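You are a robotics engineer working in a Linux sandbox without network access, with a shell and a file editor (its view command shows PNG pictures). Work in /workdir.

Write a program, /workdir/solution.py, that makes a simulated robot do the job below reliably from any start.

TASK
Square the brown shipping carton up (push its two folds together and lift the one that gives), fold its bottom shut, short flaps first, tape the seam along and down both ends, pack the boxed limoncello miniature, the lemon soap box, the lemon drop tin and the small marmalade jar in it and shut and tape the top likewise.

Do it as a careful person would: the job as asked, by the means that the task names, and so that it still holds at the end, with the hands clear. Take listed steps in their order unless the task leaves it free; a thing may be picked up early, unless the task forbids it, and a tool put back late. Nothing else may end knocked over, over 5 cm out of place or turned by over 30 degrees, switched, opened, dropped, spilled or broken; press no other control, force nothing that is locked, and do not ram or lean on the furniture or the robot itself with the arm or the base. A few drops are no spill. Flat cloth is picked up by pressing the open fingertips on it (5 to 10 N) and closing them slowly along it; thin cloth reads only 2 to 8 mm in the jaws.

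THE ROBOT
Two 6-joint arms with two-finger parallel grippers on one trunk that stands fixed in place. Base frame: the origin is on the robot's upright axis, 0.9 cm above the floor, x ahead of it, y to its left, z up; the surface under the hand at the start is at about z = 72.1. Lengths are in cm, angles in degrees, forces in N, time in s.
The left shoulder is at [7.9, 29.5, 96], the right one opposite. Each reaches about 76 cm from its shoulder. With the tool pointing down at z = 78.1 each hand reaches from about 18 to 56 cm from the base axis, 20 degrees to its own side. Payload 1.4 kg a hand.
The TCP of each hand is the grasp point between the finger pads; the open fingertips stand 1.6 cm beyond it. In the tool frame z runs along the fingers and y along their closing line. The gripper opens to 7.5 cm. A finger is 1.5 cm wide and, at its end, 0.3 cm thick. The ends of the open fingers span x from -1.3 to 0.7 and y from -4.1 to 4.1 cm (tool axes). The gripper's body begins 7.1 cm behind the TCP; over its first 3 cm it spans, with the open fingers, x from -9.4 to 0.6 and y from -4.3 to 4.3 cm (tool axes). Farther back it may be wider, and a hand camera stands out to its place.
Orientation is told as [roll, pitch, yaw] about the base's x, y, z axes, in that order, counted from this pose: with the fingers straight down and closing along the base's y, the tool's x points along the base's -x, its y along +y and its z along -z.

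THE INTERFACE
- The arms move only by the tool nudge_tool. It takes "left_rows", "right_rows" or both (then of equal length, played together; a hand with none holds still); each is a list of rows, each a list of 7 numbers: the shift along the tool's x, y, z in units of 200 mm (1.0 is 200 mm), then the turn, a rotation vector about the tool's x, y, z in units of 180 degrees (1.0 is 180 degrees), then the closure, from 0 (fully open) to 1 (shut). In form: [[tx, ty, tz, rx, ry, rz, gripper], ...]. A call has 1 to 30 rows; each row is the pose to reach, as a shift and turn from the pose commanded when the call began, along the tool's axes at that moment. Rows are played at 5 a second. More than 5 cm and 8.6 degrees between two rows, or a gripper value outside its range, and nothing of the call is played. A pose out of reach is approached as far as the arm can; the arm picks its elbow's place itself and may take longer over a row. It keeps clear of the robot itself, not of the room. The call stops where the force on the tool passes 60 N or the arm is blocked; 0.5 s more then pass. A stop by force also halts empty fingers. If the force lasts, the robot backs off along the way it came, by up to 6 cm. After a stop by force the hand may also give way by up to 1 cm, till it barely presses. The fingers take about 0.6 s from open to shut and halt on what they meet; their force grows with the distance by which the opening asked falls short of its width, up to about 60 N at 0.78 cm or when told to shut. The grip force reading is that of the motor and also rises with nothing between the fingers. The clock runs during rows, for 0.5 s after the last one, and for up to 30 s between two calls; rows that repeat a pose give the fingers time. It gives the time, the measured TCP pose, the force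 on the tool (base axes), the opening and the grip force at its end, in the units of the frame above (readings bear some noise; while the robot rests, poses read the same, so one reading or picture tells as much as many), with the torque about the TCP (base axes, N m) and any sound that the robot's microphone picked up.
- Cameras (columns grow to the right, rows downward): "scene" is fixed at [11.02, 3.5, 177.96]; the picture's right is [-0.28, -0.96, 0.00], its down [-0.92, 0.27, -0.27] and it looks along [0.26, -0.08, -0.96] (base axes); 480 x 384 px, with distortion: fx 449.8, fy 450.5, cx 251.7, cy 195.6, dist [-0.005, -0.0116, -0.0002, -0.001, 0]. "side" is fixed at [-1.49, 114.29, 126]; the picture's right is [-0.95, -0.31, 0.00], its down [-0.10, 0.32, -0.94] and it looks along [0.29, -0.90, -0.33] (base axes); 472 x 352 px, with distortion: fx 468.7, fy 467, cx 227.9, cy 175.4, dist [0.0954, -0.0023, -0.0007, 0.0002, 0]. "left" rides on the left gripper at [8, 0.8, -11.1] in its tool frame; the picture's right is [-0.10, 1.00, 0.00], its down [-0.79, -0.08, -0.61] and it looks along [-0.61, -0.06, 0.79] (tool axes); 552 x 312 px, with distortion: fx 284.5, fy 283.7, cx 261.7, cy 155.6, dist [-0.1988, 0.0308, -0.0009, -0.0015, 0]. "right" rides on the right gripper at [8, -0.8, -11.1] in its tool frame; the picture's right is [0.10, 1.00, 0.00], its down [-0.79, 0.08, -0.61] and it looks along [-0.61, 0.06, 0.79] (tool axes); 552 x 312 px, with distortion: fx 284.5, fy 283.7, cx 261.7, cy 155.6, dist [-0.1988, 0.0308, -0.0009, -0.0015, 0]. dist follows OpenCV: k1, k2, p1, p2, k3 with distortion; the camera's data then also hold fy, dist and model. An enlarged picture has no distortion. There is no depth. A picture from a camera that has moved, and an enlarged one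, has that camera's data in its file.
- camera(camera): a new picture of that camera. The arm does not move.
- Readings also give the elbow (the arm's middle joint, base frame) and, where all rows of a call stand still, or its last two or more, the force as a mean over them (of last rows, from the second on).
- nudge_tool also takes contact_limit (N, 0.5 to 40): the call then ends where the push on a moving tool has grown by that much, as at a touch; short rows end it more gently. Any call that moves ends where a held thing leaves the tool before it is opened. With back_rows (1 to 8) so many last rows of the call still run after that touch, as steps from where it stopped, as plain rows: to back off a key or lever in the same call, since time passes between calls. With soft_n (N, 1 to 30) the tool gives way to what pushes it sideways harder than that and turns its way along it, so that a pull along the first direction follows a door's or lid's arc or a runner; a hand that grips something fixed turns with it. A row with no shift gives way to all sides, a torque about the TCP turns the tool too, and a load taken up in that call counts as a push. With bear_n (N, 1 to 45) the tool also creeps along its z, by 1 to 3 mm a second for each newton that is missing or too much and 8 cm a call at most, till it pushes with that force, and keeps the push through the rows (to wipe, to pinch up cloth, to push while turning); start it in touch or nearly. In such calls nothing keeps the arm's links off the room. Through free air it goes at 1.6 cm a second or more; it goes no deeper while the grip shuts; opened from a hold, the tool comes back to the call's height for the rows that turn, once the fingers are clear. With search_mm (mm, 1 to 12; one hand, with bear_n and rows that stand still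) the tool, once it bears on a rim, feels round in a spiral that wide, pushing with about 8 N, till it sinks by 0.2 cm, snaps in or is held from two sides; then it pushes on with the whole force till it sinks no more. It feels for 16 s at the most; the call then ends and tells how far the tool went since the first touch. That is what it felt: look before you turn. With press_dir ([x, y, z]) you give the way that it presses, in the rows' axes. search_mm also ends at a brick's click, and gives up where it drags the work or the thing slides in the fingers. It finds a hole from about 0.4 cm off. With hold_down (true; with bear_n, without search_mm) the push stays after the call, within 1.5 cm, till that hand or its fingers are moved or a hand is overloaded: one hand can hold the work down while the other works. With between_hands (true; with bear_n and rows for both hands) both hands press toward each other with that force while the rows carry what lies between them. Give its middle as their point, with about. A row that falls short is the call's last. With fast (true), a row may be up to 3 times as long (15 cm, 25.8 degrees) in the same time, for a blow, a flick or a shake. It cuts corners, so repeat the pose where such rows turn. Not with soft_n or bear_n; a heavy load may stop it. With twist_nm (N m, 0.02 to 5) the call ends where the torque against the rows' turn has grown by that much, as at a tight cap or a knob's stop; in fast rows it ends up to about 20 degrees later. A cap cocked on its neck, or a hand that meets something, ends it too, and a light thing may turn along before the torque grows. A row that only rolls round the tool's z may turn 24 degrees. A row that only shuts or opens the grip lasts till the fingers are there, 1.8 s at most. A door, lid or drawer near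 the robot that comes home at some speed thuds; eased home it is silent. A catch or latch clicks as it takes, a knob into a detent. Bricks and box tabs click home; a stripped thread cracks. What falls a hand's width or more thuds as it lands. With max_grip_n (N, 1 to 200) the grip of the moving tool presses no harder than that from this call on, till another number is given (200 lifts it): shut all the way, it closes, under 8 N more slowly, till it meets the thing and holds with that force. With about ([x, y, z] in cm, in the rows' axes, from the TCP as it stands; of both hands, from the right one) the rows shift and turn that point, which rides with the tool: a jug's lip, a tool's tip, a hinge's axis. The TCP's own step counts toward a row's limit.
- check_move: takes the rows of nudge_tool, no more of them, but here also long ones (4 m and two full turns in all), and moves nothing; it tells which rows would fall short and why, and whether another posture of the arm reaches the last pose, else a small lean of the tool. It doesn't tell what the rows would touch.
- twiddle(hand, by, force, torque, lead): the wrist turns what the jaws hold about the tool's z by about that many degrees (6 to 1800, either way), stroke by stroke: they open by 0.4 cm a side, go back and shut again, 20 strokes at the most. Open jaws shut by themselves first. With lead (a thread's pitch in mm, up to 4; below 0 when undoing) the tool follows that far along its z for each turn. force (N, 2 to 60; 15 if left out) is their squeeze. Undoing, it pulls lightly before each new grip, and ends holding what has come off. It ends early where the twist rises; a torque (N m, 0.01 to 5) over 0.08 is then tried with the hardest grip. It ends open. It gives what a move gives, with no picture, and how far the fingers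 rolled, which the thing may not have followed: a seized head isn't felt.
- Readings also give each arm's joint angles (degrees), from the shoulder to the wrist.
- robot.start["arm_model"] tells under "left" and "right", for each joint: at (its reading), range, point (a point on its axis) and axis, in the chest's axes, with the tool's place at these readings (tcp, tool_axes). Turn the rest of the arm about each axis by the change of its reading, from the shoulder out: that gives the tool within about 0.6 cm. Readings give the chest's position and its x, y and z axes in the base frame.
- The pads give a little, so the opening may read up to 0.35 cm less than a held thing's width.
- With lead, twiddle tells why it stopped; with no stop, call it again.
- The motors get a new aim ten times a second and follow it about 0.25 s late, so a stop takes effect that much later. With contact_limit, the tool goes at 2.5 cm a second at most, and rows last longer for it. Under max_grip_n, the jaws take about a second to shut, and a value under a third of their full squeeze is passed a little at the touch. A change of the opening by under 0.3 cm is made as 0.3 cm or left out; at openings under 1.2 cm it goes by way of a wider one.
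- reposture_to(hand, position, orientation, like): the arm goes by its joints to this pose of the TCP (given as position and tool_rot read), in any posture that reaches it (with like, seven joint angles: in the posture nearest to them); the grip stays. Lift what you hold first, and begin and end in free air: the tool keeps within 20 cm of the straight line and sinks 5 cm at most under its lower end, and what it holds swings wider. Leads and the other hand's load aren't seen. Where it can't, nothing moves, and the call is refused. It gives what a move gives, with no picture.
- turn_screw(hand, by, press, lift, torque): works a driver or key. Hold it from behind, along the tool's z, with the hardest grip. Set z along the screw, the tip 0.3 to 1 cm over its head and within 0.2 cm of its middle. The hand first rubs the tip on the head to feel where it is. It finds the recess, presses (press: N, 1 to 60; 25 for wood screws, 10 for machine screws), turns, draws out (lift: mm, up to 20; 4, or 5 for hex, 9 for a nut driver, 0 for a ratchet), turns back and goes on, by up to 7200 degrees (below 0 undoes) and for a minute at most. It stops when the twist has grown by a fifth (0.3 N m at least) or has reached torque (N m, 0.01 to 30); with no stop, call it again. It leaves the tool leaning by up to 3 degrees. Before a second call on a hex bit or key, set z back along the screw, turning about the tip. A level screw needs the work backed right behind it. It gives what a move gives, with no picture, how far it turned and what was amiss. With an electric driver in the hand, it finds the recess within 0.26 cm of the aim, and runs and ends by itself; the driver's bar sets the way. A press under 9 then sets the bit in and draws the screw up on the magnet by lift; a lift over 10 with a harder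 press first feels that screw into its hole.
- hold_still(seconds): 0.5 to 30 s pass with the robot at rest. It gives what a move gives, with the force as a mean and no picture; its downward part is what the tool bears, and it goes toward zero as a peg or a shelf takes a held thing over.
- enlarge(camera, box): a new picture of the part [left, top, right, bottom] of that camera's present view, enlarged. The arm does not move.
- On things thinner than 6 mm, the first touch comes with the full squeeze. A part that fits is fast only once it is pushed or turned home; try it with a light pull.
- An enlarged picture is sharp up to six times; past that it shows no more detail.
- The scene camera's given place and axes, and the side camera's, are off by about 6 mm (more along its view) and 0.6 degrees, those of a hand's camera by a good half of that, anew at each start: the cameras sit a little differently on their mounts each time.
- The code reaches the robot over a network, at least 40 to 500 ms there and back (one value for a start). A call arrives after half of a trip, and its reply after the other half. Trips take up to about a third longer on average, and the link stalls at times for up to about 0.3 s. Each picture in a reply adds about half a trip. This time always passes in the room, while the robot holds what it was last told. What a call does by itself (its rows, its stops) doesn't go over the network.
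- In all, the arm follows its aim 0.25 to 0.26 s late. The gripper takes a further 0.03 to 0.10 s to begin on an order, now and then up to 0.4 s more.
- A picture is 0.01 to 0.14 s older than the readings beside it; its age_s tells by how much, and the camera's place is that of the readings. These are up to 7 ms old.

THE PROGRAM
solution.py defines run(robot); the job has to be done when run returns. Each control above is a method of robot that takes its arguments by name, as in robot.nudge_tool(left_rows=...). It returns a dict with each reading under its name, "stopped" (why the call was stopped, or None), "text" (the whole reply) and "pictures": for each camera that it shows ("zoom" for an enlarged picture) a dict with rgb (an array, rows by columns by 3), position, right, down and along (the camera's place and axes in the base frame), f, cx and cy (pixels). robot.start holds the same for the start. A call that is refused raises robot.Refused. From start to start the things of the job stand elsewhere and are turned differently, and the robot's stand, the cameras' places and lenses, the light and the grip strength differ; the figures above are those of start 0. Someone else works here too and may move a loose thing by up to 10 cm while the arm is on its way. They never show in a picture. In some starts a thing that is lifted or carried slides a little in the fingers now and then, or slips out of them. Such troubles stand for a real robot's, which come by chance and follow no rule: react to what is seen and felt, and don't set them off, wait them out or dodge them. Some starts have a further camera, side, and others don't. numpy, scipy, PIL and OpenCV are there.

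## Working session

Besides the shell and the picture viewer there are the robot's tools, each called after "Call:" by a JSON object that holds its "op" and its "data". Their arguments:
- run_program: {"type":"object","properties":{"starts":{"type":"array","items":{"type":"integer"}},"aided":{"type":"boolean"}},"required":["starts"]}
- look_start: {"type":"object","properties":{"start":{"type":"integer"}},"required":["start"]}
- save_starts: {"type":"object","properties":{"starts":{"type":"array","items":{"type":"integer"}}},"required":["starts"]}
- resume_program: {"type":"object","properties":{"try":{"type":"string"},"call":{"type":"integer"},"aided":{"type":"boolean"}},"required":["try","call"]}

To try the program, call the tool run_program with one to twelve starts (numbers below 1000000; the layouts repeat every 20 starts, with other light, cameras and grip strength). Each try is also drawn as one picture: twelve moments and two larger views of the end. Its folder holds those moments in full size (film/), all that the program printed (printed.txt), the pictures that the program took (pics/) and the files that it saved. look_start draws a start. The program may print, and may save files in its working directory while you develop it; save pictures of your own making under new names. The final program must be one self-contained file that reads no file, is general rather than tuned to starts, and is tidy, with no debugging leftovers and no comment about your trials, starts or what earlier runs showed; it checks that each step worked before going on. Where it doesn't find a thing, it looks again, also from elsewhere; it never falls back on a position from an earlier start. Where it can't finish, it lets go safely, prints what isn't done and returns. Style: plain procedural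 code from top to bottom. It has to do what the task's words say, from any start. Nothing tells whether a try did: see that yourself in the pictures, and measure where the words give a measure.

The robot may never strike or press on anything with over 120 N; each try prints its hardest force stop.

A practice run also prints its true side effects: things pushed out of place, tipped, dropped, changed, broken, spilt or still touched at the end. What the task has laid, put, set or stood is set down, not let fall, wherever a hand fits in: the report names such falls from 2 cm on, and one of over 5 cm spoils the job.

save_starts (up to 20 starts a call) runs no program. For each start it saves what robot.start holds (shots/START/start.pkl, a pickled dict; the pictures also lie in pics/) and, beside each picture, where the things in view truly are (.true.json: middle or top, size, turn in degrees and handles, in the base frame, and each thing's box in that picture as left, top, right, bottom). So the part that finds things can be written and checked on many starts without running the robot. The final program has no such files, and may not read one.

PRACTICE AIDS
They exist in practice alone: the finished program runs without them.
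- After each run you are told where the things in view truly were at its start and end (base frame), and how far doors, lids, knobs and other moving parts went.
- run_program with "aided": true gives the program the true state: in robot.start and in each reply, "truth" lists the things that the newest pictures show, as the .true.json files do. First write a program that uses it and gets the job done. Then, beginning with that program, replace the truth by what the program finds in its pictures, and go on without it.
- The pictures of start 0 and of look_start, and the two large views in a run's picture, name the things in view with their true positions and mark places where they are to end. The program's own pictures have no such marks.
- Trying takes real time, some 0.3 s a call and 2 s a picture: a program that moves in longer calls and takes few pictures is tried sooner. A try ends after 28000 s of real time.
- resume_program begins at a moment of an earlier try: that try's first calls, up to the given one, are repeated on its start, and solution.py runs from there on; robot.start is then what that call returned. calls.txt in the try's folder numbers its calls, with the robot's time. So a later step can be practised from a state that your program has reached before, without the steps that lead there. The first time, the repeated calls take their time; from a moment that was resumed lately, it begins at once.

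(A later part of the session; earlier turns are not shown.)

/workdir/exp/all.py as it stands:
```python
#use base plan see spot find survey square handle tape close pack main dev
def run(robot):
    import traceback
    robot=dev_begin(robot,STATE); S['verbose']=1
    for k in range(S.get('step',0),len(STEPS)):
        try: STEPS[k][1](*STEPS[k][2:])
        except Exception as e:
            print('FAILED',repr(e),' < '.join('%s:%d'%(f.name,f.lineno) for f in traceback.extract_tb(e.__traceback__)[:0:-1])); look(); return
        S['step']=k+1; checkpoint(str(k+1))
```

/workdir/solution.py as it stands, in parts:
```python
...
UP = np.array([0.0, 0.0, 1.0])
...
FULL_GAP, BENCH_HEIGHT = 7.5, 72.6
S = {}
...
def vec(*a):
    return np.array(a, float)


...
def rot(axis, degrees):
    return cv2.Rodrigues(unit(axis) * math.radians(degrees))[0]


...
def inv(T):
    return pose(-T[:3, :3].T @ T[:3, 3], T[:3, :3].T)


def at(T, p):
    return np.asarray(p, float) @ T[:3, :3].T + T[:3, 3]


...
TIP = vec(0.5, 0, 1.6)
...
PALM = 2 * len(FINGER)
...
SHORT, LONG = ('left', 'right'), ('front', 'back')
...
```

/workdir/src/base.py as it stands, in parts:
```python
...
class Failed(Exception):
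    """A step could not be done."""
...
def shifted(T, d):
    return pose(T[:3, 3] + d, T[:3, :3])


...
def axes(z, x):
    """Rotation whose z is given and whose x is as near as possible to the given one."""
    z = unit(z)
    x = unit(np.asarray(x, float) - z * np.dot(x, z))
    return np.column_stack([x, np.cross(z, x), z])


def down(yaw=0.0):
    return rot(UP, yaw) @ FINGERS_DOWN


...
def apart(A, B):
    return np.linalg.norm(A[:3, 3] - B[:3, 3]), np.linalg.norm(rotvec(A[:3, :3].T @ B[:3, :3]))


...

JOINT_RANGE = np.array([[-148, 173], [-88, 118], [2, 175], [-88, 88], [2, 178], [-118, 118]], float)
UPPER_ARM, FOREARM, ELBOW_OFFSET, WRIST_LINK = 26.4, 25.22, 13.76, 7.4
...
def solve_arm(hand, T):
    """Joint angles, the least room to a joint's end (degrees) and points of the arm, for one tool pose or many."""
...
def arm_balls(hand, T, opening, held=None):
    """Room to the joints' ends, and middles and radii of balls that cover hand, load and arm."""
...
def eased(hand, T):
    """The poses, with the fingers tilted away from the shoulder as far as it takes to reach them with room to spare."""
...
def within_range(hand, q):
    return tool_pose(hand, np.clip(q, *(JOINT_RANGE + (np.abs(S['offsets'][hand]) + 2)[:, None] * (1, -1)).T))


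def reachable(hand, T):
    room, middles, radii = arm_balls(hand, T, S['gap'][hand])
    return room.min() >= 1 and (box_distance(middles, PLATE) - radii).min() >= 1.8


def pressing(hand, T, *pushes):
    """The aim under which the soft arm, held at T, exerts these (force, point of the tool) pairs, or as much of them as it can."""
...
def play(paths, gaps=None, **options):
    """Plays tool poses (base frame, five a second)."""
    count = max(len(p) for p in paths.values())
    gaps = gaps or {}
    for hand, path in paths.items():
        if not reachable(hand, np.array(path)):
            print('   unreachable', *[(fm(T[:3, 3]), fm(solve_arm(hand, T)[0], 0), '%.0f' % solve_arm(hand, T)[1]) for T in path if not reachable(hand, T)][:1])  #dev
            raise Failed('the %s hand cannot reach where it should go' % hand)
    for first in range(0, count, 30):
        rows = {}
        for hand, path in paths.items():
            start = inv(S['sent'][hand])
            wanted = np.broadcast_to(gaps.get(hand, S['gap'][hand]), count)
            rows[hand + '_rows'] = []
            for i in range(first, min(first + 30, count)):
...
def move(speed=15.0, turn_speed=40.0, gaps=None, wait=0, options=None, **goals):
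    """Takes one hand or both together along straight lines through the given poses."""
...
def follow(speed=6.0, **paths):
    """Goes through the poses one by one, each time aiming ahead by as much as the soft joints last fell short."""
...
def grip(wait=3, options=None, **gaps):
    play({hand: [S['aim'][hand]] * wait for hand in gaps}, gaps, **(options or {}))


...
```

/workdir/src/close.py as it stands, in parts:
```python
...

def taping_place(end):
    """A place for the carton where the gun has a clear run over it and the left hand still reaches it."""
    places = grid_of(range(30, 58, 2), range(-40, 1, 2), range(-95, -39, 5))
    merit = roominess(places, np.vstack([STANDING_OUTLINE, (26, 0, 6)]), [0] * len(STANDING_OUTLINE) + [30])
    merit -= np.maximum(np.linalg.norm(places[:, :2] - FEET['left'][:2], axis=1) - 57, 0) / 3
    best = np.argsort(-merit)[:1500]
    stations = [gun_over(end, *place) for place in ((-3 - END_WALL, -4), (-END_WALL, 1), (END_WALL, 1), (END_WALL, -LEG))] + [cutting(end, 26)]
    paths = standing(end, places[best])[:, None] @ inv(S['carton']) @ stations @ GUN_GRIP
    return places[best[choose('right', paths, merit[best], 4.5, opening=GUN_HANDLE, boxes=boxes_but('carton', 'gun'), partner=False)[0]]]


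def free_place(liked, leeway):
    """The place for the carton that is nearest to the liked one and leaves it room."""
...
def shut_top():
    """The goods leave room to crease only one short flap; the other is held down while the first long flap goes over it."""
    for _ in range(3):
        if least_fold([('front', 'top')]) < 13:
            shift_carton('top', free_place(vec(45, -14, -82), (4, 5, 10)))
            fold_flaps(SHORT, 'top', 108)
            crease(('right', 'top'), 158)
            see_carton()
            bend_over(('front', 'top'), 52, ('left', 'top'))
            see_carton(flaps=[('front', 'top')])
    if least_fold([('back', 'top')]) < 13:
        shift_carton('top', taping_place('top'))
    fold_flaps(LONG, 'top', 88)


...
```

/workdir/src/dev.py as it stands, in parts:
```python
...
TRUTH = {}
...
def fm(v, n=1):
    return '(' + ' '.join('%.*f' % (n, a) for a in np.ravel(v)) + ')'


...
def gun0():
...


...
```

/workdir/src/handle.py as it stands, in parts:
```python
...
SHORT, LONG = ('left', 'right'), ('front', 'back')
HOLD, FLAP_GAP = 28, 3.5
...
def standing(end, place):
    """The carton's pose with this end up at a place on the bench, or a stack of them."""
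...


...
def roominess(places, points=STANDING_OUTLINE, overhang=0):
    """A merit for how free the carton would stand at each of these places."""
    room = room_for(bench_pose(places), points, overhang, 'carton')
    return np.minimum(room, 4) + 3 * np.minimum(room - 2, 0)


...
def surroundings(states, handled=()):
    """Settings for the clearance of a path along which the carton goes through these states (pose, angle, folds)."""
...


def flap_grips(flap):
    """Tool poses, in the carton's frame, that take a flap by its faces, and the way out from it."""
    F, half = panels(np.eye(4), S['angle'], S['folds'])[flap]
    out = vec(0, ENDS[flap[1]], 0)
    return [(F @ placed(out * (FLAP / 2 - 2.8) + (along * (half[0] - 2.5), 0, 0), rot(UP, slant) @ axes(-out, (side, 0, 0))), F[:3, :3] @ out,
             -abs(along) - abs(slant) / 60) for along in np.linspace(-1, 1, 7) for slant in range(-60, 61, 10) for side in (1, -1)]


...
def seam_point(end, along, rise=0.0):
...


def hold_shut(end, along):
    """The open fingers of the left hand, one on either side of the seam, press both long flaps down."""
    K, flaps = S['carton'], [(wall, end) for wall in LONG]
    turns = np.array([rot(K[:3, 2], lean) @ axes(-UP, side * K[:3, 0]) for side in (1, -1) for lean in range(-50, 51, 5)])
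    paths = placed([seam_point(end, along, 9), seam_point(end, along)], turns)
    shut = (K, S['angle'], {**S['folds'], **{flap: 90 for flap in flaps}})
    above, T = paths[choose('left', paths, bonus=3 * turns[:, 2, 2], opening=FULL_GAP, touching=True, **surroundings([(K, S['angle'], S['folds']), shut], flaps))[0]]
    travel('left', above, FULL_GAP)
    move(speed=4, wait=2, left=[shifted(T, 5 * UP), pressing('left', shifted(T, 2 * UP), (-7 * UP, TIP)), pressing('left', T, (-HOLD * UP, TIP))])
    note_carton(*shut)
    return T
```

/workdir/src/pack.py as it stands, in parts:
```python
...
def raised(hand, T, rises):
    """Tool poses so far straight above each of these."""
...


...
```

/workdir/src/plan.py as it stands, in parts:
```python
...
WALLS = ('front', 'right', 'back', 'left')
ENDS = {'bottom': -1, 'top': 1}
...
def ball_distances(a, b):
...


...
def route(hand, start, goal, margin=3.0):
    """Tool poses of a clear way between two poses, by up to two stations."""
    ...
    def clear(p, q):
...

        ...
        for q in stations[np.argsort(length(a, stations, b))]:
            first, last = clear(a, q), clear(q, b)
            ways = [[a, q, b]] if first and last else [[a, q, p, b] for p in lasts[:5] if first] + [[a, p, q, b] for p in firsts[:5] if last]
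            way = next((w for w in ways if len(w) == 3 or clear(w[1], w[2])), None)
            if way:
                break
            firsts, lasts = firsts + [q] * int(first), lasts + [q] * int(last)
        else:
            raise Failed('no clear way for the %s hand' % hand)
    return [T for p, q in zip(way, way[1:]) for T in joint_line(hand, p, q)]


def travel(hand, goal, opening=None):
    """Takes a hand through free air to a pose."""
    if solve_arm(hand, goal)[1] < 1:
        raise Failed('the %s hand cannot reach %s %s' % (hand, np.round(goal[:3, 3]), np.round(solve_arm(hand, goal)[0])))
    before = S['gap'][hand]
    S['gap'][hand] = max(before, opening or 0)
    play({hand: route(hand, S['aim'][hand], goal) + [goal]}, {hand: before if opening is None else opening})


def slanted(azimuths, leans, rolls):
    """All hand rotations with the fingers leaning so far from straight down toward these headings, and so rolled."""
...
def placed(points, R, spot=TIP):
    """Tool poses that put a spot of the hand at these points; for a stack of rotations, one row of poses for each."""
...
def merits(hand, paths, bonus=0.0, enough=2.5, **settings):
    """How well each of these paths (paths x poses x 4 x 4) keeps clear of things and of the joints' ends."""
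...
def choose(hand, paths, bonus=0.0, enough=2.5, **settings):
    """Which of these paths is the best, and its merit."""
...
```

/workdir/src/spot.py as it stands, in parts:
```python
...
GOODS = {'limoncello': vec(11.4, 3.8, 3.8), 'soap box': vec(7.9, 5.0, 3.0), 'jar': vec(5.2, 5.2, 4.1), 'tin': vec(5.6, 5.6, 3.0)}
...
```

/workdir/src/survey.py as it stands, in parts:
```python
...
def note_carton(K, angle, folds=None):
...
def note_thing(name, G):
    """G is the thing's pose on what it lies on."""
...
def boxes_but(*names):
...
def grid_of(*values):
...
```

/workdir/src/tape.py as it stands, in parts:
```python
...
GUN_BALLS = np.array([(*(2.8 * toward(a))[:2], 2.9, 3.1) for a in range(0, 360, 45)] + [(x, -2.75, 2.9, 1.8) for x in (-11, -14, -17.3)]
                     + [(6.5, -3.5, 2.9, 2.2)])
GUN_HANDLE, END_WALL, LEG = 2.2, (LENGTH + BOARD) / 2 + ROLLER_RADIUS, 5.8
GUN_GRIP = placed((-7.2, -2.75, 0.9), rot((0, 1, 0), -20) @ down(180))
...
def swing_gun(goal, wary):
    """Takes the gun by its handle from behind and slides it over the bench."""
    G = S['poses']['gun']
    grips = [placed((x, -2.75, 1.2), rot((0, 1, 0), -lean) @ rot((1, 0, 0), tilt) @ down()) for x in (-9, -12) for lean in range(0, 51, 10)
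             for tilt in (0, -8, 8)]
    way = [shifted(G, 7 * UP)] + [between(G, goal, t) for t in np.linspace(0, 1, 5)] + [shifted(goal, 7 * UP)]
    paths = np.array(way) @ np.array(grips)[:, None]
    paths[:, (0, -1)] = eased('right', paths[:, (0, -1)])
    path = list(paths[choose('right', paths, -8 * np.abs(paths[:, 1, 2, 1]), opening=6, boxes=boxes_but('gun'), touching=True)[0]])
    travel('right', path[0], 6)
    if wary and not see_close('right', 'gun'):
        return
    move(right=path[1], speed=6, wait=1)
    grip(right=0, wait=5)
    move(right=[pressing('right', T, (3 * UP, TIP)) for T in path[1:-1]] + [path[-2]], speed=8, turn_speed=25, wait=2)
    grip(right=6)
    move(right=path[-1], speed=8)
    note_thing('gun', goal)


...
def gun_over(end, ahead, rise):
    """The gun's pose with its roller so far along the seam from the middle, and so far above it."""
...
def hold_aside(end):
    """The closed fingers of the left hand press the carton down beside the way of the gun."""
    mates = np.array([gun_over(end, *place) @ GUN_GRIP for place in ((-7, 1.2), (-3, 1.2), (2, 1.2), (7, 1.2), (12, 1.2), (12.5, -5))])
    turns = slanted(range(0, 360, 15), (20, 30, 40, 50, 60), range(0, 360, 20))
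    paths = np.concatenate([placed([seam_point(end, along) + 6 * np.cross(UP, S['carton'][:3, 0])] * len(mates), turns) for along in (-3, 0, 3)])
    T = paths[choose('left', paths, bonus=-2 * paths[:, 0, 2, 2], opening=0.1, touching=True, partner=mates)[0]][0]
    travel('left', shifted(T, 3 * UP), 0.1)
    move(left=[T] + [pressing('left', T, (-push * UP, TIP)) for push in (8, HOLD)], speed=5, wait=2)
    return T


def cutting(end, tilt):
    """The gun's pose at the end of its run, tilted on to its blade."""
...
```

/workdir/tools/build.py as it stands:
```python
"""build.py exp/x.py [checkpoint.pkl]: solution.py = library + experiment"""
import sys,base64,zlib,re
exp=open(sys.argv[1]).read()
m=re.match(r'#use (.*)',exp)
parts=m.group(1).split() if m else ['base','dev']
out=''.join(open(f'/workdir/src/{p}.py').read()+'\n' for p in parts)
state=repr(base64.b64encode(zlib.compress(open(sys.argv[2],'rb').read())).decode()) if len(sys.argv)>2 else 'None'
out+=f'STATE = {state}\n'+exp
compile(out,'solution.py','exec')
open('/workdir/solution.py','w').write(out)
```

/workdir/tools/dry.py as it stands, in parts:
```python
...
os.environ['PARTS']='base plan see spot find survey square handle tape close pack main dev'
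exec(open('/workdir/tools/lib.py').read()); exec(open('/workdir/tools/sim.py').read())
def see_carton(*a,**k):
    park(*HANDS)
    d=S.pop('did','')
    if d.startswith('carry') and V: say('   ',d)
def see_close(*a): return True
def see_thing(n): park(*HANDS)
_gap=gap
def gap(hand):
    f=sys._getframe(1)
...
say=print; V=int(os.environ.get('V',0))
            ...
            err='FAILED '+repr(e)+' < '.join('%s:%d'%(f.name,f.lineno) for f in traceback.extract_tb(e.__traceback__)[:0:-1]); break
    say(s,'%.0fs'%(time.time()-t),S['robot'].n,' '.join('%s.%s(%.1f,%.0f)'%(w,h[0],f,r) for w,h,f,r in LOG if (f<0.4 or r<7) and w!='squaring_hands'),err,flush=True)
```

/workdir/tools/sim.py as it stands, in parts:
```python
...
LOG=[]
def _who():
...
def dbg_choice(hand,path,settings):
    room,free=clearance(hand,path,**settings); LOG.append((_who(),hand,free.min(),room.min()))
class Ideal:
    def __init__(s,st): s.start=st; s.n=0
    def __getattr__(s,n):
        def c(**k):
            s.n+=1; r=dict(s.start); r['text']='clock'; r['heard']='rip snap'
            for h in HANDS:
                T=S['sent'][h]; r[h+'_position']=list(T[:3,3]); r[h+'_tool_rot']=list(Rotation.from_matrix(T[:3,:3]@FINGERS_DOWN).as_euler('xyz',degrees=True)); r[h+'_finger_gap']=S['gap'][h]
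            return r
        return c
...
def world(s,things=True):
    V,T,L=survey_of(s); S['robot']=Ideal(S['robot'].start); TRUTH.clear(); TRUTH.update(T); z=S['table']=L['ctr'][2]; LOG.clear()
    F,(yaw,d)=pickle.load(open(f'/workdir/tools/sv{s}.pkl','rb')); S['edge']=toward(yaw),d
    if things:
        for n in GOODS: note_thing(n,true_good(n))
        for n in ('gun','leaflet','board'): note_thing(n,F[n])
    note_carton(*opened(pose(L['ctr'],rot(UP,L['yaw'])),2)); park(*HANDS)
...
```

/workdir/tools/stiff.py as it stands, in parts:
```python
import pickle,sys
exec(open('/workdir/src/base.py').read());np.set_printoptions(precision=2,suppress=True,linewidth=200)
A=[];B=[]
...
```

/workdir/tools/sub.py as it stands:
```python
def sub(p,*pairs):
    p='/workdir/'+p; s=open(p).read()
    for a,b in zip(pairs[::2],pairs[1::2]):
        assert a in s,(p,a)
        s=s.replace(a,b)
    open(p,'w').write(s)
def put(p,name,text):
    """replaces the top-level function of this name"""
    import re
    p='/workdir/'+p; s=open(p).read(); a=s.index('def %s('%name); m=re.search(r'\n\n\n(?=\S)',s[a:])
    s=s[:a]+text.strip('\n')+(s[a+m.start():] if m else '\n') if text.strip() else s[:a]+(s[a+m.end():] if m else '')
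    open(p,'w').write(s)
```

```bash
cd /workdir && python3 - <<'E'
exec(open('tools/sub.py').read())
sub('tools/sim.py',"LOG.append((_who(),hand,free.min(),room.min()))","CAND.append((_who(),hand,free.min(),room.min(),path[0]))",
"class Ideal:","""CAND=[]
_travel=travel
def travel(hand,goal,*a):
    c=[(sum(apart(goal,x[4]))-0.01*min(x[2],x[3]/6),x) for x in CAND if x[1]==hand]
    if c and min(k for k,x in c)<20:
        LOG.append(min(c,key=lambda k:k[0])[1][:4]); CAND[:]=[x for x in CAND if x[1]!=hand and x[0] in('fold_pair','lay_carton','bend_over')]
    _travel(hand,goal,*a)
class Ideal:""")
sub('src/close.py',"    merit -= np.maximum(np.linalg.norm(places[:, :2] - FEET['left'][:2], axis=1) - 57, 0) / 3\n",
"    merit -= np.maximum(np.linalg.norm(places[:, :2] - FEET['left'][:2], axis=1) - 60, 0) / 4 + np.linalg.norm((places - (45, -15, -50)) / (12, 12, 50), axis=1)\n")
E
(python3 tools/dry.py 0 1 2 3 4 5 6 7 8 9 > /tmp/d1 2>&1 & python3 tools/dry.py 10 11 12 13 14 15 16 17 18 19 > /tmp/d2 2>&1; wait); cat /tmp/d1 /tmp/d2
```

```text
0 21s 511 bend.r(0.2,24) bend.l(0.1,40) bend.l(-0.7,25) bend.r(0.2,13) bend_over.r(0.7,7) bend.l(-0.6,27) hold_aside.l(-4.2,6) 
1 5s 112 bend.r(-0.2,21) bend.l(0.1,48) bend.r(1.2,7) hold_shut.l(4.9,-2) FAILED Failed('the left hand cannot reach [ 38. -25. 102.] [60. 62. 14. 54. 90. -0.]')travel:104 < travel:16 < hold_shut:308 < tape_seam:134 < tape_end:69
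2 16s 514 bend.r(-0.2,21) bend.l(0.1,60) lay_carton.r(-0.1,4) bend.r(0.2,27) bend_over.r(0.8,6) bend.l(-0.6,28) hold_aside.l(-4.6,22) 
3 17s 524 bend.r(-0.2,22) bend.l(0.1,53) bend.r(0.7,5) lay_carton.r(-0.1,8) bend.r(0.2,18) bend_over.r(0.7,6) bend.l(-0.6,23) hold_aside.l(-4.5,35) 
4 19s 527 bend.r(0.2,24) bend.r(0.7,6) bend.l(0.1,54) bend.l(-0.7,19) lay_carton.r(0.4,4) bend.r(0.2,11) bend_over.r(0.7,5) bend.l(-0.6,44) 
5 8s 165 bend.r(0.2,24) bend.l(0.1,32) bend.r(-0.5,5) lay_carton.l(-1.7,7) FAILED Failed('the left hand cannot reach where it should go')play:276 < travel:107 < travel:16 < lay_carton:144 < stand_carton:161 < pack_goods:109
6 16s 508 bend.r(-0.2,21) bend.l(0.1,53) bend.r(1.2,7) lay_carton.r(-0.5,4) bend.r(0.2,25) bend_over.r(0.4,3) bend.l(-0.6,29) hold_aside.l(-1.9,18) 
7 17s 514 bend.r(0.1,22) bend.r(0.3,11) bend.l(0.1,43) bend.l(-0.7,30) lay_carton.r(0.4,4) bend.r(0.2,9) bend_over.r(0.1,4) bend.l(-0.6,47) 
8 18s 526 bend.r(-0.0,24) bend.l(0.1,55) bend.r(-0.5,3) bend.r(0.2,12) bend_over.r(0.7,6) bend.l(-0.6,35) hold_aside.l(-2.6,6) 
9 18s 510 bend.r(0.2,25) bend.l(0.1,50) bend.l(-0.7,20) hold_aside.l(0.2,40) lay_carton.r(1.2,5) bend.r(0.2,13) bend_over.r(0.7,7) bend.l(-0.6,35) hold_aside.l(-2.4,6) 
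10 18s 512 bend.r(-0.2,22) bend.r(0.3,7) bend.l(0.1,52) bend.r(0.1,6) lay_carton.r(-0.5,10) bend.r(0.2,12) bend_over.r(0.7,6) bend.l(-0.6,44) 
11 11s 263 bend.r(0.2,24) bend.r(0.7,7) bend.l(0.1,54) bend.l(-0.7,20) lay_carton.r(0.5,3) FAILED Failed('the right hand cannot reach [67.  7. 83.] [ 23.  80.  41.   7.  65. 139.]')travel:104 < travel:16 < transfer:65 < pack_thing:104 < pack_goods:118
12 5s 108 plan_carry.r(1.3,5) bend.r(0.2,24) bend.l(0.1,43) bend.r(0.1,4) swing_gun.r(7.8,0) FAILED Failed('the right hand cannot reach [ 33. -65.  82.] [-58.  27. 115.  17.  88. 117.]')travel:104 < travel:16 < swing_gun:25 < take_gun:59 < tape_end:68
13 14s 417 bend.r(-0.2,21) bend.l(0.1,52) hold_shut.l(4.9,2) lay_carton.r(-0.2,7) bend.r(0.2,27) bend_over.r(0.4,4) bend.l(-0.8,7) fold_pair.l(-0.4,4) hold_shut.l(2.1,-27) FAILED Failed('the left hand cannot reach [ 47. -26.  93.] [ 50.  73.  14.  47.  67. -21.]')travel:104 < travel:16 < hold_shut:308 < tape_seam:134 < tape_end:69
14 16s 508 bend.r(-0.2,22) bend.l(0.1,53) bend.r(0.7,5) lay_carton.r(-0.1,7) bend.r(0.2,18) bend_over.r(0.7,6) bend.l(-0.6,34) hold_aside.l(-0.4,21) 
15 19s 541 bend.r(0.2,26) bend.l(0.1,41) bend.l(-0.7,23) hold_aside.l(-1.9,50) bend.r(0.2,13) bend.l(-0.6,37) hold_aside.l(-1.9,47) 
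16 15s 510 bend.r(-0.2,23) bend.l(0.1,51) bend.r(0.7,4) lay_carton.r(0.4,3) bend.r(0.2,24) bend_over.r(-0.3,4) bend.l(-0.6,25) hold_aside.l(-1.6,34) 
17 18s 526 bend.r(0.2,24) bend.l(0.1,54) bend.l(-0.7,22) lay_carton.r(0.4,6) bend.r(0.2,13) bend_over.r(0.7,7) bend.l(-0.6,46) 
18 15s 491 plan_carry.r(1.4,6) bend.r(0.2,24) bend.l(0.1,51) bend.r(-0.5,4) hold_aside.l(0.1,38) lay_carton.r(1.0,6) bend.r(0.2,23) bend_over.r(0.4,4) bend.l(-0.6,26) hold_aside.l(-5.4,20) 
19 6s 111 bend.r(0.2,24) bend.l(0.1,54) bend.l(-0.7,21) swing_gun.r(1.7,-55) FAILED Failed('the right hand cannot reach where it should go')play:276 < move:317 < swing_gun:28 < take_gun:59 < tape_end:68
```

```bash
cd /workdir && python3 - <<'E'
exec(open('tools/sub.py').read())
put('src/handle.py','hold_shut','''
def hold_shut(end, along):
    """The open fingers of the left hand, one on either side of the seam, press both long flaps down."""
    K, flaps = S['carton'], [(wall, end) for wall in LONG]
    turns = np.array([rot(UP, spin) @ rot(K[:3, 2], lean) @ axes(-UP, side * K[:3, 0]) for side in (1, -1) for lean in range(-50, 51, 5)
                      for spin in (0, -12, 12)])
    paths = placed([seam_point(end, along, 4), seam_point(end, along)], turns)
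    shut = (K, S['angle'], {**S['folds'], **{(wall, end): 90 for wall in WALLS}})
    bonus = -3 * turns[:, 2, 2] - np.abs(turns[:, :, 1] @ K[:3, 0])
    above, T = paths[choose('left', paths, bonus, opening=FULL_GAP, touching=True, **surroundings([shut], flaps))[0]]
    travel('left', eased('left', shifted(T, 9 * UP)), FULL_GAP)
    move(speed=4, wait=2, left=[above, pressing('left', shifted(T, 2 * UP), (-7 * UP, TIP)), pressing('left', T, (-HOLD * UP, TIP))])
    note_carton(*shut)
    return T
''')
sub('src/handle.py',"for slant in range(-60, 61, 10)","for slant in range(-80, 81, 10)")
E
cat > /tmp/ha.py <<'E'
exec(open('/workdir/tools/lib.py').read()); exec(open('/workdir/tools/sim.py').read())
world(15,False); S['things']={}
S['held']['right'] = np.column_stack([at(inv(GUN_GRIP), GUN_BALLS[:, :3]), GUN_BALLS[:, 3]]); S['gap']['right']=2.2
travel=move=nothing
for end,folds in (('bottom',{(w,'bottom'):90 for w in WALLS}),('top',{(w,e):90 for w in WALLS for e in ENDS})):
  S['folds']=folds
  for pl in ((45,-14,-47),(45,-14,-38),(44,-14,-60),(44,-14,-80),(40,-24,-55),(40,-24,-65),(40,-24,-80),(40,-24,-95)):
    note_carton(standing(end,pl),90); T=hold_aside(end)
    mates = np.array([gun_over(end, *place) @ GUN_GRIP for place in ((-7, 1.2), (-3, 1.2), (2, 1.2), (7, 1.2), (12, 1.2), (12.5, -5))])
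    _,a,ra=arm_balls('left',T,0.1); _,b,rb=arm_balls('right',mates,2.2,S['held']['right'])
    d=ball_distances(a,b)-ra[:,None]-rb; i=np.unravel_index(d.argmin(),d.shape)
    print(end,pl,'%.1f %.0f'%CAND[-1][2:4],'d %.1f'%d.min(),i[0],i[1]-PALM,i[2]-PALM,fm(T[:3,2],2),fm(solve_arm('left',T)[0],0))
print(len(ra)-PALM,len(rb)-PALM)
E
python3 /tmp/ha.py
```

```text
bottom (45, -14, -47) 1.4 37 d 4.4 4 19 26 (-0.00 -0.87 -0.50) (28 47 71 23 40 -3)
bottom (45, -14, -38) 2.4 25 d 5.4 3 0 16 (-0.00 -0.77 -0.64) (29 50 60 39 48 11)
bottom (44, -14, -60) -1.6 52 d 1.4 4 22 26 (0.22 -0.84 -0.50) (32 37 89 2 54 -5)
bottom (44, -14, -80) -5.9 5 d -2.9 2 24 15 (0.87 0.00 -0.50) (61 73 34 34 139 -78)
bottom (40, -24, -55) 1.8 13 d 4.8 3 0 16 (-0.00 -0.87 -0.50) (41 61 47 24 49 10)
bottom (40, -24, -65) -1.2 6 d 2.0 5 19 26 (-0.22 -0.84 -0.50) (35 72 36 41 36 87)
bottom (40, -24, -80) -6.2 27 d -3.2 5 19 39 (0.20 -0.74 -0.64) (41 54 62 19 64 76)
bottom (40, -24, -95) -5.3 10 d -2.3 3 15 22 (0.84 -0.22 -0.50) (66 62 60 11 132 -108)
top (45, -14, -47) 2.1 38 d 5.4 3 0 23 (-0.00 -0.87 -0.50) (28 53 77 11 40 -3)
top (45, -14, -38) 2.4 35 d 5.4 3 0 16 (-0.00 -0.77 -0.64) (29 55 68 26 48 11)
top (44, -14, -60) 0.1 39 d 3.1 3 3 23 (-0.00 -0.87 -0.50) (30 51 79 9 41 -21)
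top (44, -14, -80) -6.4 44 d -3.4 4 25 20 (0.54 -0.54 -0.64) (36 44 97 -11 83 74)
top (40, -24, -55) 1.8 19 d 4.8 3 0 16 (-0.00 -0.87 -0.50) (41 66 55 11 49 10)
top (40, -24, -65) 0.5 30 d 3.5 3 0 23 (-0.00 -0.87 -0.50) (40 61 64 7 49 9)
top (40, -24, -80) -6.0 17 d -3.0 5 15 22 (-0.00 -0.87 -0.50) (39 68 52 12 48 28)
top (40, -24, -95) -5.5 10 d -2.5 5 20 35 (0.84 -0.22 -0.50) (66 70 60 2 132 -108)
29 41
```

```bash
cd /workdir && cat > /tmp/sc.py <<'E'
exec(open('/workdir/tools/lib.py').read()); exec(open('/workdir/tools/sim.py').read())
world(15,False); S['things']={}
travel=move=follow=grip=park=nothing
def sc(c): return min(c[2]+0.5,c[3]/6)
def op(f,*a,agg=max):
    CAND.clear(); f(*a); return agg(sc(c) for c in CAND)
end=sys.argv[1]; base={} if end=='bottom' else {(w,'bottom'):90 for w in WALLS}
print(end,'bendL bendR pairS creaseL creaseR bendF bendB pairL '+('lay' if end=='bottom' else 'over spread'))
for xy in ((45,-14),(49,-12),(41,-19),(38,-24),(43,-27)):
  for az in (-95,-80,-65,-50,-35):
    K=lambda f:(S.update(folds={**base,**{(w,end):a for w,a in f.items()}}),note_carton(standing(end,(*xy,az)),90))
    r=[]
    for w in SHORT: K({}); r.append(op(bend,(w,end),60))
    K(dict(left=31,right=31)); r.append(op(fold_pair,SHORT,end,113,agg=min))
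    for w in SHORT: K(dict(left=63,right=63)); r.append(op(crease,(w,end),158))
    for w in LONG: K(dict(left=100,right=100)); r.append(op(bend,(w,end),50))
    K(dict(left=90,right=90,front=25,back=25)); r.append(op(fold_pair,LONG,end,88,agg=min))
    if end=='bottom': K(dict.fromkeys(WALLS,90)); r.append(op(lay_carton,agg=min))
    else:
        K(dict(left=60,right=90)); r.append(op(bend_over,('front','top'),52,('left','top'),agg=min)); K({}); r.append(op(fold_pair,SHORT,end,-55,agg=min))
    print(xy,az,' '.join('%4.1f'%max(v,-9) for v in r),flush=True)
E
(python3 /tmp/sc.py bottom > /tmp/d1 2>&1 & python3 /tmp/sc.py top > /tmp/d2 2>&1; wait); cat /tmp/d1 /tmp/d2
```

```text
bottom bendL bendR pairS creaseL creaseR bendF bendB pairL lay
(45, -14) -95  0.7  0.3  2.5  2.2  2.4  1.8  2.0  2.8  2.0
(45, -14) -80  0.7  0.8  2.1  2.2  2.5  2.0  2.0  3.3  1.6
(45, -14) -65  0.7  1.4  2.0  2.5  2.0  2.0  2.0  2.5  2.3
(45, -14) -50  0.7  1.4  2.0  2.5  2.3  2.0  2.0  4.1  0.9
(45, -14) -35  0.3  0.8  2.0  2.5  1.7  2.0  2.0  2.4 -0.4
(49, -12) -95 -0.0  0.3  1.7  2.2  2.5  1.7  1.4  2.9  1.8
(49, -12) -80  0.7  0.8  2.0  2.2  2.6  2.0  2.0  2.1  2.1
(49, -12) -65  0.7  1.4  2.0  1.9  2.3  2.0  2.0  2.1  1.6
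(49, -12) -50  0.7  0.8  2.0  2.5  2.2  2.0  2.0  4.0  1.0
(49, -12) -35  0.3 -0.0  1.9  2.5  1.8  2.0  2.0  4.2 -0.7
(41, -19) -95  0.7  0.3  2.5  2.2  2.5  2.0  2.0  2.6  2.3
(41, -19) -80  0.7  1.0  2.0  2.3  2.5  2.0  2.0  1.9  1.9
(41, -19) -65  0.7  1.4  2.0  2.5  1.9  2.0  2.0  2.6  1.6
(41, -19) -50  0.3  1.4  2.0  2.5  2.2  1.7  2.0  3.2  0.6
(41, -19) -35 -0.3  1.4  2.0  2.5  1.9  1.7  2.0  3.8 -1.4
(38, -24) -95  0.7  0.7  2.4  2.5  2.5  2.0  2.0  3.9  1.9
(38, -24) -80  0.7  1.4  2.1  2.5  2.5  2.0  2.0  2.1  1.7
(38, -24) -65  0.7  1.4  2.0  2.5  2.4  2.0  2.0  3.4  0.8
(38, -24) -50  0.3  1.4  2.0  2.5  1.9  1.7  2.0  4.3  0.3
(38, -24) -35  0.0  1.4  2.0  2.5  2.1  1.5  2.0  3.8 -2.1
(43, -27) -95  0.7  0.8  2.2  2.5  2.5  2.0  1.7  3.0  2.6
(43, -27) -80  0.7  1.4  2.2  2.3  1.9  2.0  2.0  0.8  1.7
(43, -27) -65  0.3  1.4  2.2  2.5  2.2  2.0  2.0  2.1  0.8
(43, -27) -50 -0.3  1.4  1.5  2.5  1.9  2.0  2.0  1.7 -0.4
(43, -27) -35  0.1  0.8  1.6  2.5  2.0  1.7  2.0  3.0 -0.7
top bendL bendR pairS creaseL creaseR bendF bendB pairL over spread
(45, -14) -95  0.7  0.3  2.5  2.5  2.5  2.0  1.8  3.3  1.9  4.5
(45, -14) -80  0.7  0.8  2.5  2.5  2.5  2.0  2.0  3.1  0.7  5.1
(45, -14) -65  0.7  1.4  1.9  2.5  2.5  1.7  2.0  4.4 -3.0  5.0
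(45, -14) -50  0.7  1.4  2.0  2.5  2.3  1.7  1.7  3.4  0.9  4.6
(45, -14) -35  0.3  1.4  1.9  2.5  2.2  1.9  1.7  5.6  1.5  5.3
(49, -12) -95  0.7  0.3  2.1  1.9  2.5  2.0  1.7  2.9  1.9  4.7
(49, -12) -80  0.7  0.8  2.5  2.4  2.5  2.0  2.0  2.3 -2.2  4.2
(49, -12) -65  0.7  1.4  2.0  2.4  2.5  1.9  2.0  3.4 -6.7  4.5
(49, -12) -50  0.7  1.4  2.0  2.5  2.3  1.7  1.6  4.0 -0.9  4.8
(49, -12) -35  0.3  0.8  1.7  2.5  2.2  1.9  1.7  3.8  1.2  2.9
(41, -19) -95  0.7  0.3  2.5  2.5  2.5  2.0  2.0  2.3  1.9  4.0
(41, -19) -80  0.7  1.0  2.1  2.5  2.5  2.0  2.0  2.2  1.3  4.3
(41, -19) -65  0.7  1.5  2.0  2.5  2.5  1.6  2.0  3.8  0.8  4.8
(41, -19) -50  0.3  1.4  2.0  2.5  2.5  1.9  1.7  2.7  0.7  4.6
(41, -19) -35 -0.3  1.4  2.0  2.5  2.5  1.9  1.2  4.0  0.5  4.7
(38, -24) -95  0.7  0.7  2.5  2.5  2.5  2.0  2.0  3.1  1.9  5.0
(38, -24) -80  0.7  1.4  2.1  2.5  2.5  2.0  2.0  2.1  1.4  5.3
(38, -24) -65  0.7  1.5  2.1  2.5  2.5  2.0  1.7  2.2  0.8  5.4
(38, -24) -50  0.3  1.5  2.0  2.5  2.5  1.9  0.8  2.9  0.8  5.2
(38, -24) -35 -0.2  1.5  2.1  2.5  2.5  1.7  1.9  4.8  0.8  4.7
(43, -27) -95  0.7  0.8  2.2  2.5  2.5  2.0  2.0  2.6  1.5  1.8
(43, -27) -80  0.7  1.5  2.2  2.5  2.5  2.0  2.0  1.7  0.8  4.9
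(43, -27) -65  0.3  1.5  2.2  2.5  2.5  2.0  2.0  2.4  0.6  2.6
(43, -27) -50 -0.3  1.4  1.5  2.5  2.5  2.0  2.0  2.2  0.7  4.0
(43, -27) -35  0.0  1.4  1.9  2.5  2.4  1.7  1.7  3.7  0.7  4.6
```

```bash
cd /workdir && python3 - <<'E'
exec(open('tools/sub.py').read())
sub('tools/sim.py',"for n in ('gun','leaflet','board'): note_thing(n,F[n])","for n in ('leaflet','board'): note_thing(n,F[n])\n        note_thing('gun',gun0() if 'blue tape gun' in TRUTH else F['gun'])")
sub('src/tape.py',"for tilt in (0, -8, 8)]","for tilt in range(-28, 29, 7)]","-8 * np.abs(paths[:, 1, 2, 1]), opening=6","-4 * np.abs(paths[:, 1, 2, 1]), 2, opening=6",
"placed((x, -2.75, 1.2), rot","placed((x, -2.75, 1.2 + abs(tilt) / 30), rot",
"""    grip(right=0, wait=5)
    move(right=[pressing('right', T, (3 * UP, TIP)) for T in path[1:-1]] + [path[-2]], speed=8, turn_speed=25, wait=2)
    grip(right=6)
""","""    grip(right=0, wait=7, options={'max_grip_n': 14})
    follow(right=path[2:-1] + path[-2:-1])
    grip(right=6, options={'max_grip_n': 200})
""")
put('src/close.py','taping_place','''
def taping_place(end):
    """A place for the carton where the gun has a clear run over it, passing just in front of the left arm that holds it."""
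    places = grid_of(range(32, 56), range(-36, -3), (-3, 1))
    away = places[:, :2] - FEET['left'][:2]
    places[:, 2] += np.degrees(np.arctan2(away[:, 1], away[:, 0]))
    merit = roominess(places, np.vstack([STANDING_OUTLINE, (26, 0, 6)]), [0] * len(STANDING_OUTLINE) + [30])
    merit -= np.maximum(np.linalg.norm(away, axis=1) - 60, 0) / 3 + np.linalg.norm((places - (45, -15, -55)) / (12, 12, 20), axis=1)
    stations = [gun_over(end, *place) for place in ((-3 - END_WALL, -4), (-END_WALL, 1), (END_WALL, 1), (END_WALL, -LEG))] + [cutting(end, 26)]
    paths = standing(end, places)[:, None] @ inv(S['carton']) @ stations @ GUN_GRIP
    return places[choose('right', paths, merit, 4, opening=GUN_HANDLE, boxes=boxes_but('carton', 'gun'), partner=False)[0]]
''')
sub('src/close.py',"vec(45, -14, -82), (4, 5, 10)","vec(43, -18, -88), (4, 6, 8)")
sub('tools/dry.py',"for w,h,f,r in LOG if (f<0.4 or r<7)","for w,h,f,r in LOG if (f<0.4-0.8*(w=='bend') or r<7)","    if d.startswith('carry') and V: say('   ',d)\n","    if d.startswith('carry') and V: say('   ',d)\n_tp=taping_place\ndef taping_place(e):\n    p=_tp(e); say(fm(p,0),'%.1f/%.0f'%CAND[-1][2:4],end=' '); return p\n")
E
(python3 tools/dry.py 0 1 2 3 4 5 6 7 8 9 > /tmp/d1 2>&1 & python3 tools/dry.py 10 11 12 13 14 15 16 17 18 19 > /tmp/d2 2>&1; wait); cat /tmp/d1 /tmp/d2
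```

```text
(41 -15 -55) 7.2/27 (42 -18 -56) 0.4/28 0 22s 511  
(39 -24 -58) 5.3/24 (39 -25 -62) 1.1/21 1 14s 467 lay_carton.r(-0.1,6) bend.r(0.7,4) bend_over.r(0.4,7) FAILED Failed('the right hand cannot reach where it should go')play:276 < move:317 < roll:107 < tape_seam:143 < tape_end:70
(39 -24 -58) 5.3/24 (45 -28 -59) 3.3/18 2 17s 510 lay_carton.r(0.1,4) bend_over.r(0.8,7) hold_aside.l(-1.2,20) 
(43 -16 -54) 8.3/30 (46 -20 -54) 3.7/27 3 19s 531 hold_aside.l(0.3,41) lay_carton.r(0.9,4) 
(45 -14 -51) 8.8/34 4 15s 203 hold_aside.l(0.3,50) lay_carton.r(0.7,6) FAILED Failed('no clear way for the right hand')route:97 < travel:107 < travel:16 < fold_pair:261 < pack_goods:113
(39 -12 -55) 6.7/23 (39 -15 -57) 0.0/23 5 21s 495  FAILED Failed('the right hand cannot reach where it should go')play:276 < move:317 < roll:107 < tape_seam:143 < tape_end:70
(41 -18 -53) 7.8/28 (48 -20 -53) 5.1/28 6 17s 515 lay_carton.r(0.4,6) 
(44 -8 -48) 7.0/34 (52 -7 -38) 7.3/34 7 20s 519 bend.r(0.7,6) bend.r(0.2,4) 
(44 -15 -53) 8.2/32 (45 -15 -52) 2.4/33 8 22s 533 hold_aside.l(0.1,40) lay_carton.r(0.8,5) 
(42 -17 -56) 7.3/28 (42 -18 -56) 0.4/28 9 20s 509 lay_carton.r(1.0,4) 
(46 -9 -47) 8.5/37 (48 -11 -47) 4.3/37 10 19s 518 lay_carton.r(0.8,5) 
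(45 -15 -52) 8.6/34 11 12s 267 hold_aside.l(0.1,51) lay_carton.r(0.7,4) FAILED Failed('the right hand cannot reach [67.  7. 83.] [ 23.  80.  41.   7.  65. 139.]')travel:104 < travel:16 < transfer:65 < pack_thing:104 < pack_goods:118
(40 -29 -63) 5.3/26 12 6s 144 plan_carry.r(1.3,5) swing_gun.r(7.1,3) hold_aside.l(-0.2,5) FAILED Failed('the left hand cannot reach [ 44. -22.  95.] [44. 72. 18. 41. 51. 13.]')travel:104 < travel:16 < hold_aside:121 < tape_seam:140 < tape_end:70
(39 -27 -59) 4.1/25 (44 -30 -61) 2.6/15 13 16s 472 lay_carton.r(-0.3,4) bend_over.r(0.4,4) hold_shut.l(4.9,5) hold_aside.l(-1.4,15) 
(43 -17 -55) 8.4/30 (46 -19 -54) 3.6/29 14 17s 516 hold_aside.l(0.3,40) 
(47 -14 -50) 8.7/38 (48 -13 -49) 4.3/35 15 22s 549 bend.r(0.7,6) lay_carton.r(0.4,5) 
(40 -19 -54) 7.9/26 (47 -21 -54) 4.5/27 16 18s 517  
(44 -15 -53) 7.7/32 (48 -13 -49) 4.3/35 17 23s 533 hold_aside.l(0.2,40) lay_carton.r(0.8,6) 
(39 -19 -55) 7.5/24 (41 -21 -59) 0.5/24 18 19s 492 plan_carry.r(1.4,6) plan_carry.r(1.0,6) 
(44 -15 -53) 8.1/32 (48 -8 -45) 4.1/39 19 20s 520 hold_aside.l(0.1,40) lay_carton.r(0.8,5) bend.l(1.3,4) 
```

```bash
cd /workdir && python3 - <<'E'
exec(open('tools/sub.py').read())
sub('src/close.py',"(26, 0, 6)","(25, 0, 17)","vec(43, -18, -88)","vec(42, -18, -83)")
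sub('src/handle.py',"np.minimum(room, 4) + 3 * np.minimum(room - 2, 0)","np.minimum(room, 3) + 3 * np.minimum(room - 1.2, 0)")
sub('src/tape.py',"travel('left', shifted(T, 3 * UP), 0.1)","travel('left', eased('left', shifted(T, 3 * UP)), 0.1)","for along in (-3, 0, 3)","for along in (-5, -2, 1, 4)",
 "slanted(range(0, 360, 15), (20, 30, 40, 50, 60), range(0, 360, 20))","slanted(range(-170, -49, 8), range(20, 69, 8), range(0, 360, 15))")
sub('src/base.py',"[2, 175]","[24, 175]",
"""    for hand, path in paths.items():
        if not reachable(hand, np.array(path)):
""","""    for hand, path in list(paths.items()):
        paths[hand] = within_range(hand, solve_arm(hand, np.array(path))[0])
        if np.abs(paths[hand] - path).max() > 3 or not reachable(hand, paths[hand]):
""")
sub('src/plan.py',"""        else:
            raise Failed('no clear way for the %s hand' % hand)
""","""        else:
            if margin < 1:
                raise Failed('no clear way for the %s hand' % hand)
            return route(hand, start, goal, margin - 1.5)
""","""    if solve_arm(hand, goal)[1] < 1:
        raise Failed('the %s hand cannot reach %s %s' % (hand, np.round(goal[:3, 3]), np.round(solve_arm(hand, goal)[0])))
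""","""    if solve_arm(hand, goal)[1] < -12:
        raise Failed('the %s hand cannot reach where it should go' % hand)
""")
E
python3 -c "
import math
for k in (24,26,30,35,40,45,50): a=math.radians(k-13.76); print(k,k-24,6*(51.62-math.sqrt(26.4**2+25.22**2+2*26.4*25.22*math.cos(a))))"
```

```text
24 0 1.2351435601293588
26 2 1.7642341718509158
30 6 3.103493826629517
35 11 5.302373319911879
40 16 8.080404431110239
45 21 11.432289955595607
50 26 15.351637996733942
```

```bash
cd /workdir && sed -i 's/solve_arm(hand, goal)\[1\] < -12/solve_arm(hand, goal)[1] < -15/' src/plan.py && python3 - <<'E'
exec(open('tools/sub.py').read())
sub('tools/dry.py',"def see_close(*a)","""_tr=transfer
def transfer(hand,name,place,start,end,wary):
    G=S['poses'][name]; R=G[:3,:3].T@start[:3,:3]
    b=[x for k,t in S['things'].items() if k!=name for x in t]
    m=[merits(hand,raised(hand,T[None],r),enough=1.5,opening=o,boxes=b,touching=True,partner=False)[0] for T,r,o in ((start,(0,3,7),7.5),(end,(0,5,10),GOODS[name][1]+1))]
    if os.environ.get('P'): say('%s.%s(%.1f %.1f p%.0f t%.0f)'%(name[:3],hand[0],*m,math.degrees(math.atan2(R[2,0],-R[2,2])),math.degrees(math.asin(R[2,1]))),end=' ')
    return _tr(hand,name,place,start,end,wary)
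def see_close(*a)""")
E
(P=1 python3 tools/dry.py 0 1 2 3 4 5 6 7 8 9 > /tmp/d1 2>&1 & P=1 python3 tools/dry.py 10 11 12 13 14 15 16 17 18 19 > /tmp/d2 2>&1; wait); cat /tmp/d1 /tmp/d2
```

```text
(44 -15 -53) 7.7/32 lim.l(2.0 2.1 p-6 t0) lim.r(2.1 1.3 p6 t0) soa.r(1.8 0.9 p18 t0) jar.l(1.9 2.1 p12 t0) jar.r(2.1 0.9 p-12 t-0) tin.l(2.1 2.1 p6 t0) tin.r(2.0 1.3 p6 t-0) (47 -13 -49) 3.5/35 0 23s 512 lay_carton.r(0.8,6) 
(39 -23 -57) 5.8/24 lim.r(1.9 2.0 p-18 t0) lim.r(1.9 1.3 p6 t0) soa.r(1.8 2.1 p-18 t-15) soa.r(1.7 0.8 p12 t0) jar.r(1.8 0.9 p0 t20) tin.r(1.9 1.2 p6 t-0) (39 -25 -62) 1.1/21 1 16s 482 lay_carton.r(0.1,5) bend_over.r(0.8,4) FAILED Failed('the right hand cannot reach where it should go')play:277 < move:318 < roll:107 < tape_seam:143 < tape_end:70
(39 -23 -57) 5.8/24 lim.r(0.0 2.1 p-30 t5) lim.r(2.1 0.9 p-12 t0) soa.r(1.8 2.1 p-24 t-20) soa.r(1.9 0.9 p18 t0) jar.r(1.8 0.9 p-12 t-15) tin.r(1.9 1.3 p6 t0) (45 -27 -59) 3.2/19 2 18s 507 lay_carton.r(0.1,7) 
(44 -16 -53) 8.5/32 lim.l(2.0 2.1 p-6 t0) lim.r(2.1 1.3 p6 t0) soa.l(2.1 2.1 p0 t0) soa.r(1.9 0.9 p18 t0) jar.r(1.9 0.9 p-12 t-10) tin.l(1.7 1.9 p24 t0) tin.r(2.1 1.2 p6 t-0) (46 -18 -53) 3.5/30 3 19s 531 bend_over.r(1.7,7) 
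(44 -15 -53) 8.6/32 lim.l(1.9 2.1 p-6 t0) lim.r(2.0 1.3 p6 t0) soa.l(2.1 2.1 p-6 t0) soa.r(2.0 0.9 p18 t0) jar.r(1.9 0.9 p-12 t20) tin.l(2.0 2.1 p12 t0) tin.r(2.0 1.2 p6 t0) (47 -14 -50) 4.0/35 4 21s 532 lay_carton.r(0.8,5) 
(44 -15 -53) 8.0/32 lim.l(2.0 2.1 p-6 t0) lim.r(2.1 1.3 p6 t0) soa.l(2.1 2.1 p0 t0) soa.r(2.1 0.8 p12 t0) jar.r(1.9 0.9 p0 t20) tin.l(1.8 2.0 p18 t0) tin.r(2.1 1.2 p6 t0) (48 -12 -48) 4.4/36 5 21s 508 lay_carton.r(0.8,6) 
(42 -18 -52) 7.9/30 lim.l(2.0 2.1 p0 t0) lim.r(1.9 1.3 p6 t0) soa.l(2.1 2.1 p6 t0) soa.r(1.8 0.8 p12 t0) jar.r(1.9 0.9 p-12 t5) tin.r(1.9 1.3 p6 t20) (48 -19 -52) 5.1/29 6 16s 516 lay_carton.r(0.3,5) 
(44 -15 -53) 9.1/32 lim.l(2.0 2.1 p0 t0) lim.r(2.0 1.3 p6 t0) soa.l(2.1 2.1 p0 t0) soa.r(2.0 0.8 p12 t0) jar.r(1.8 0.9 p-0 t-20) tin.r(1.9 1.3 p6 t20) (47 -14 -50) 4.4/36 7 17s 519 lay_carton.r(0.8,3) 
(44 -15 -53) 8.2/32 lim.l(1.9 2.1 p12 t0) lim.r(2.1 1.3 p6 t0) soa.l(2.1 2.1 p6 t0) soa.r(1.9 0.8 p12 t0) jar.l(2.1 2.1 p12 t0) jar.r(2.1 0.9 p-12 t0) tin.r(1.9 1.3 p6 t0) (47 -14 -50) 3.8/35 8 20s 533 lay_carton.r(0.8,5) 
(44 -15 -53) 7.7/32 lim.l(2.0 2.1 p12 t0) lim.r(2.1 1.3 p6 t0) soa.l(2.1 2.1 p12 t0) soa.r(2.0 0.8 p12 t0) jar.r(1.9 0.9 p0 t15) tin.l(2.0 2.0 p12 t0) tin.r(2.1 1.3 p6 t0) (46 -15 -51) 2.8/32 9 19s 511 lay_carton.r(0.8,6) 
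(45 -15 -52) 8.3/34 lim.l(2.0 2.1 p6 t0) lim.r(1.8 1.3 p6 t0) soa.l(2.1 2.1 p6 t0) soa.r(1.9 0.8 p12 t0) jar.r(1.8 0.9 p-0 t10) tin.r(1.9 1.3 p6 t20) (48 -13 -49) 4.4/36 10 19s 518 lay_carton.r(0.7,5) bend_over.r(1.7,6) 
(44 -15 -53) 8.3/32 lim.l(1.8 2.1 p6 t15) lim.r(2.0 0.9 p-12 t0) soa.r(-402.9 1.9 p30 t0) 11 13s 267 lay_carton.r(0.8,5) FAILED Failed('the right hand cannot reach where it should go')travel:106 < travel:16 < transfer:65 < transfer:17 < pack_thing:104 < pack_goods:118
(40 -28 -63) 5.5/26 lim.r(1.8 1.3 p6 t0) soa.r(1.9 0.9 p18 t0) jar.r(1.9 0.9 p-12 t-15) tin.r(1.9 1.3 p6 t-15) (47 -25 -56) 4.7/22 12 15s 469 plan_carry.r(1.3,5) swing_gun.r(7.1,3) lay_carton.r(0.0,6) bend_over.r(0.3,6) swing_gun.r(7.1,3) 
(39 -26 -58) 4.4/24 lim.r(1.6 1.3 p6 t0) soa.r(1.8 0.9 p18 t-20) jar.r(2.1 0.9 p-12 t0) tin.r(1.9 1.3 p6 t-0) (44 -29 -60) 2.5/16 13 17s 471 lay_carton.r(0.0,5) 
(43 -16 -54) 8.4/30 lim.l(2.0 2.0 p12 t0) lim.r(2.0 1.3 p6 t0) soa.l(1.9 2.0 p6 t0) soa.r(1.8 0.9 p18 t0) jar.r(1.8 0.9 p-12 t20) tin.r(2.0 1.2 p6 t0) (47 -18 -52) 4.3/30 14 18s 516 lay_carton.r(0.9,4) 
(46 -14 -51) 8.3/36 lim.l(1.8 2.1 p-24 t0) lim.r(2.1 1.3 p6 t0) soa.l(1.9 2.1 p-24 t0) soa.r(2.0 0.9 p18 t0) jar.l(1.9 2.0 p18 t0) jar.r(2.1 0.9 p-12 t0) tin.l(1.9 2.1 p6 t-20) tin.r(2.0 1.3 p6 t-0) (48 -13 -49) 4.3/35 15 22s 549 lay_carton.r(0.5,6) 
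(41 -18 -53) 7.9/28 lim.r(1.7 1.3 p6 t-15) soa.r(2.0 0.9 p18 t0) jar.l(2.1 2.1 p-18 t0) jar.r(2.1 0.9 p-12 t0) tin.l(2.1 2.1 p12 t0) tin.r(1.9 1.2 p6 t0) (47 -20 -54) 4.4/28 16 18s 516 lay_carton.r(0.4,6) bend_over.r(1.7,7) 
(44 -15 -53) 7.7/32 lim.l(1.9 2.1 p12 t0) lim.r(1.9 1.3 p6 t0) soa.l(0.5 1.9 p24 t0) soa.r(1.9 0.8 p12 t0) jar.r(1.6 0.9 p0 t20) tin.l(2.1 2.1 p6 t0) tin.r(2.0 1.3 p6 t-0) (48 -13 -49) 4.3/35 17 20s 534 lay_carton.r(0.8,6) 
(41 -19 -53) 7.5/28 lim.l(1.9 2.0 p12 t0) lim.r(1.9 1.3 p6 t0) soa.l(2.1 1.9 p12 t0) soa.r(2.0 0.8 p12 t0) jar.r(2.1 0.9 p-12 t-0) tin.r(1.9 1.3 p6 t10) (43 -19 -56) 1.3/27 18 17s 491 plan_carry.r(1.4,5) 
(44 -15 -53) 8.1/32 lim.l(2.0 2.0 p0 t0) lim.r(1.7 1.3 p6 t-5) soa.l(2.0 2.0 p0 t0) soa.r(1.1 0.8 p12 t0) jar.r(1.8 0.9 p-0 t5) tin.r(2.1 1.4 p-18 t0) (48 -13 -49) 4.5/36 19 18s 518 lay_carton.r(0.8,5) 
```

```bash
cd /workdir && python3 tools/build.py exp/all.py
```

```text
(no output)
```

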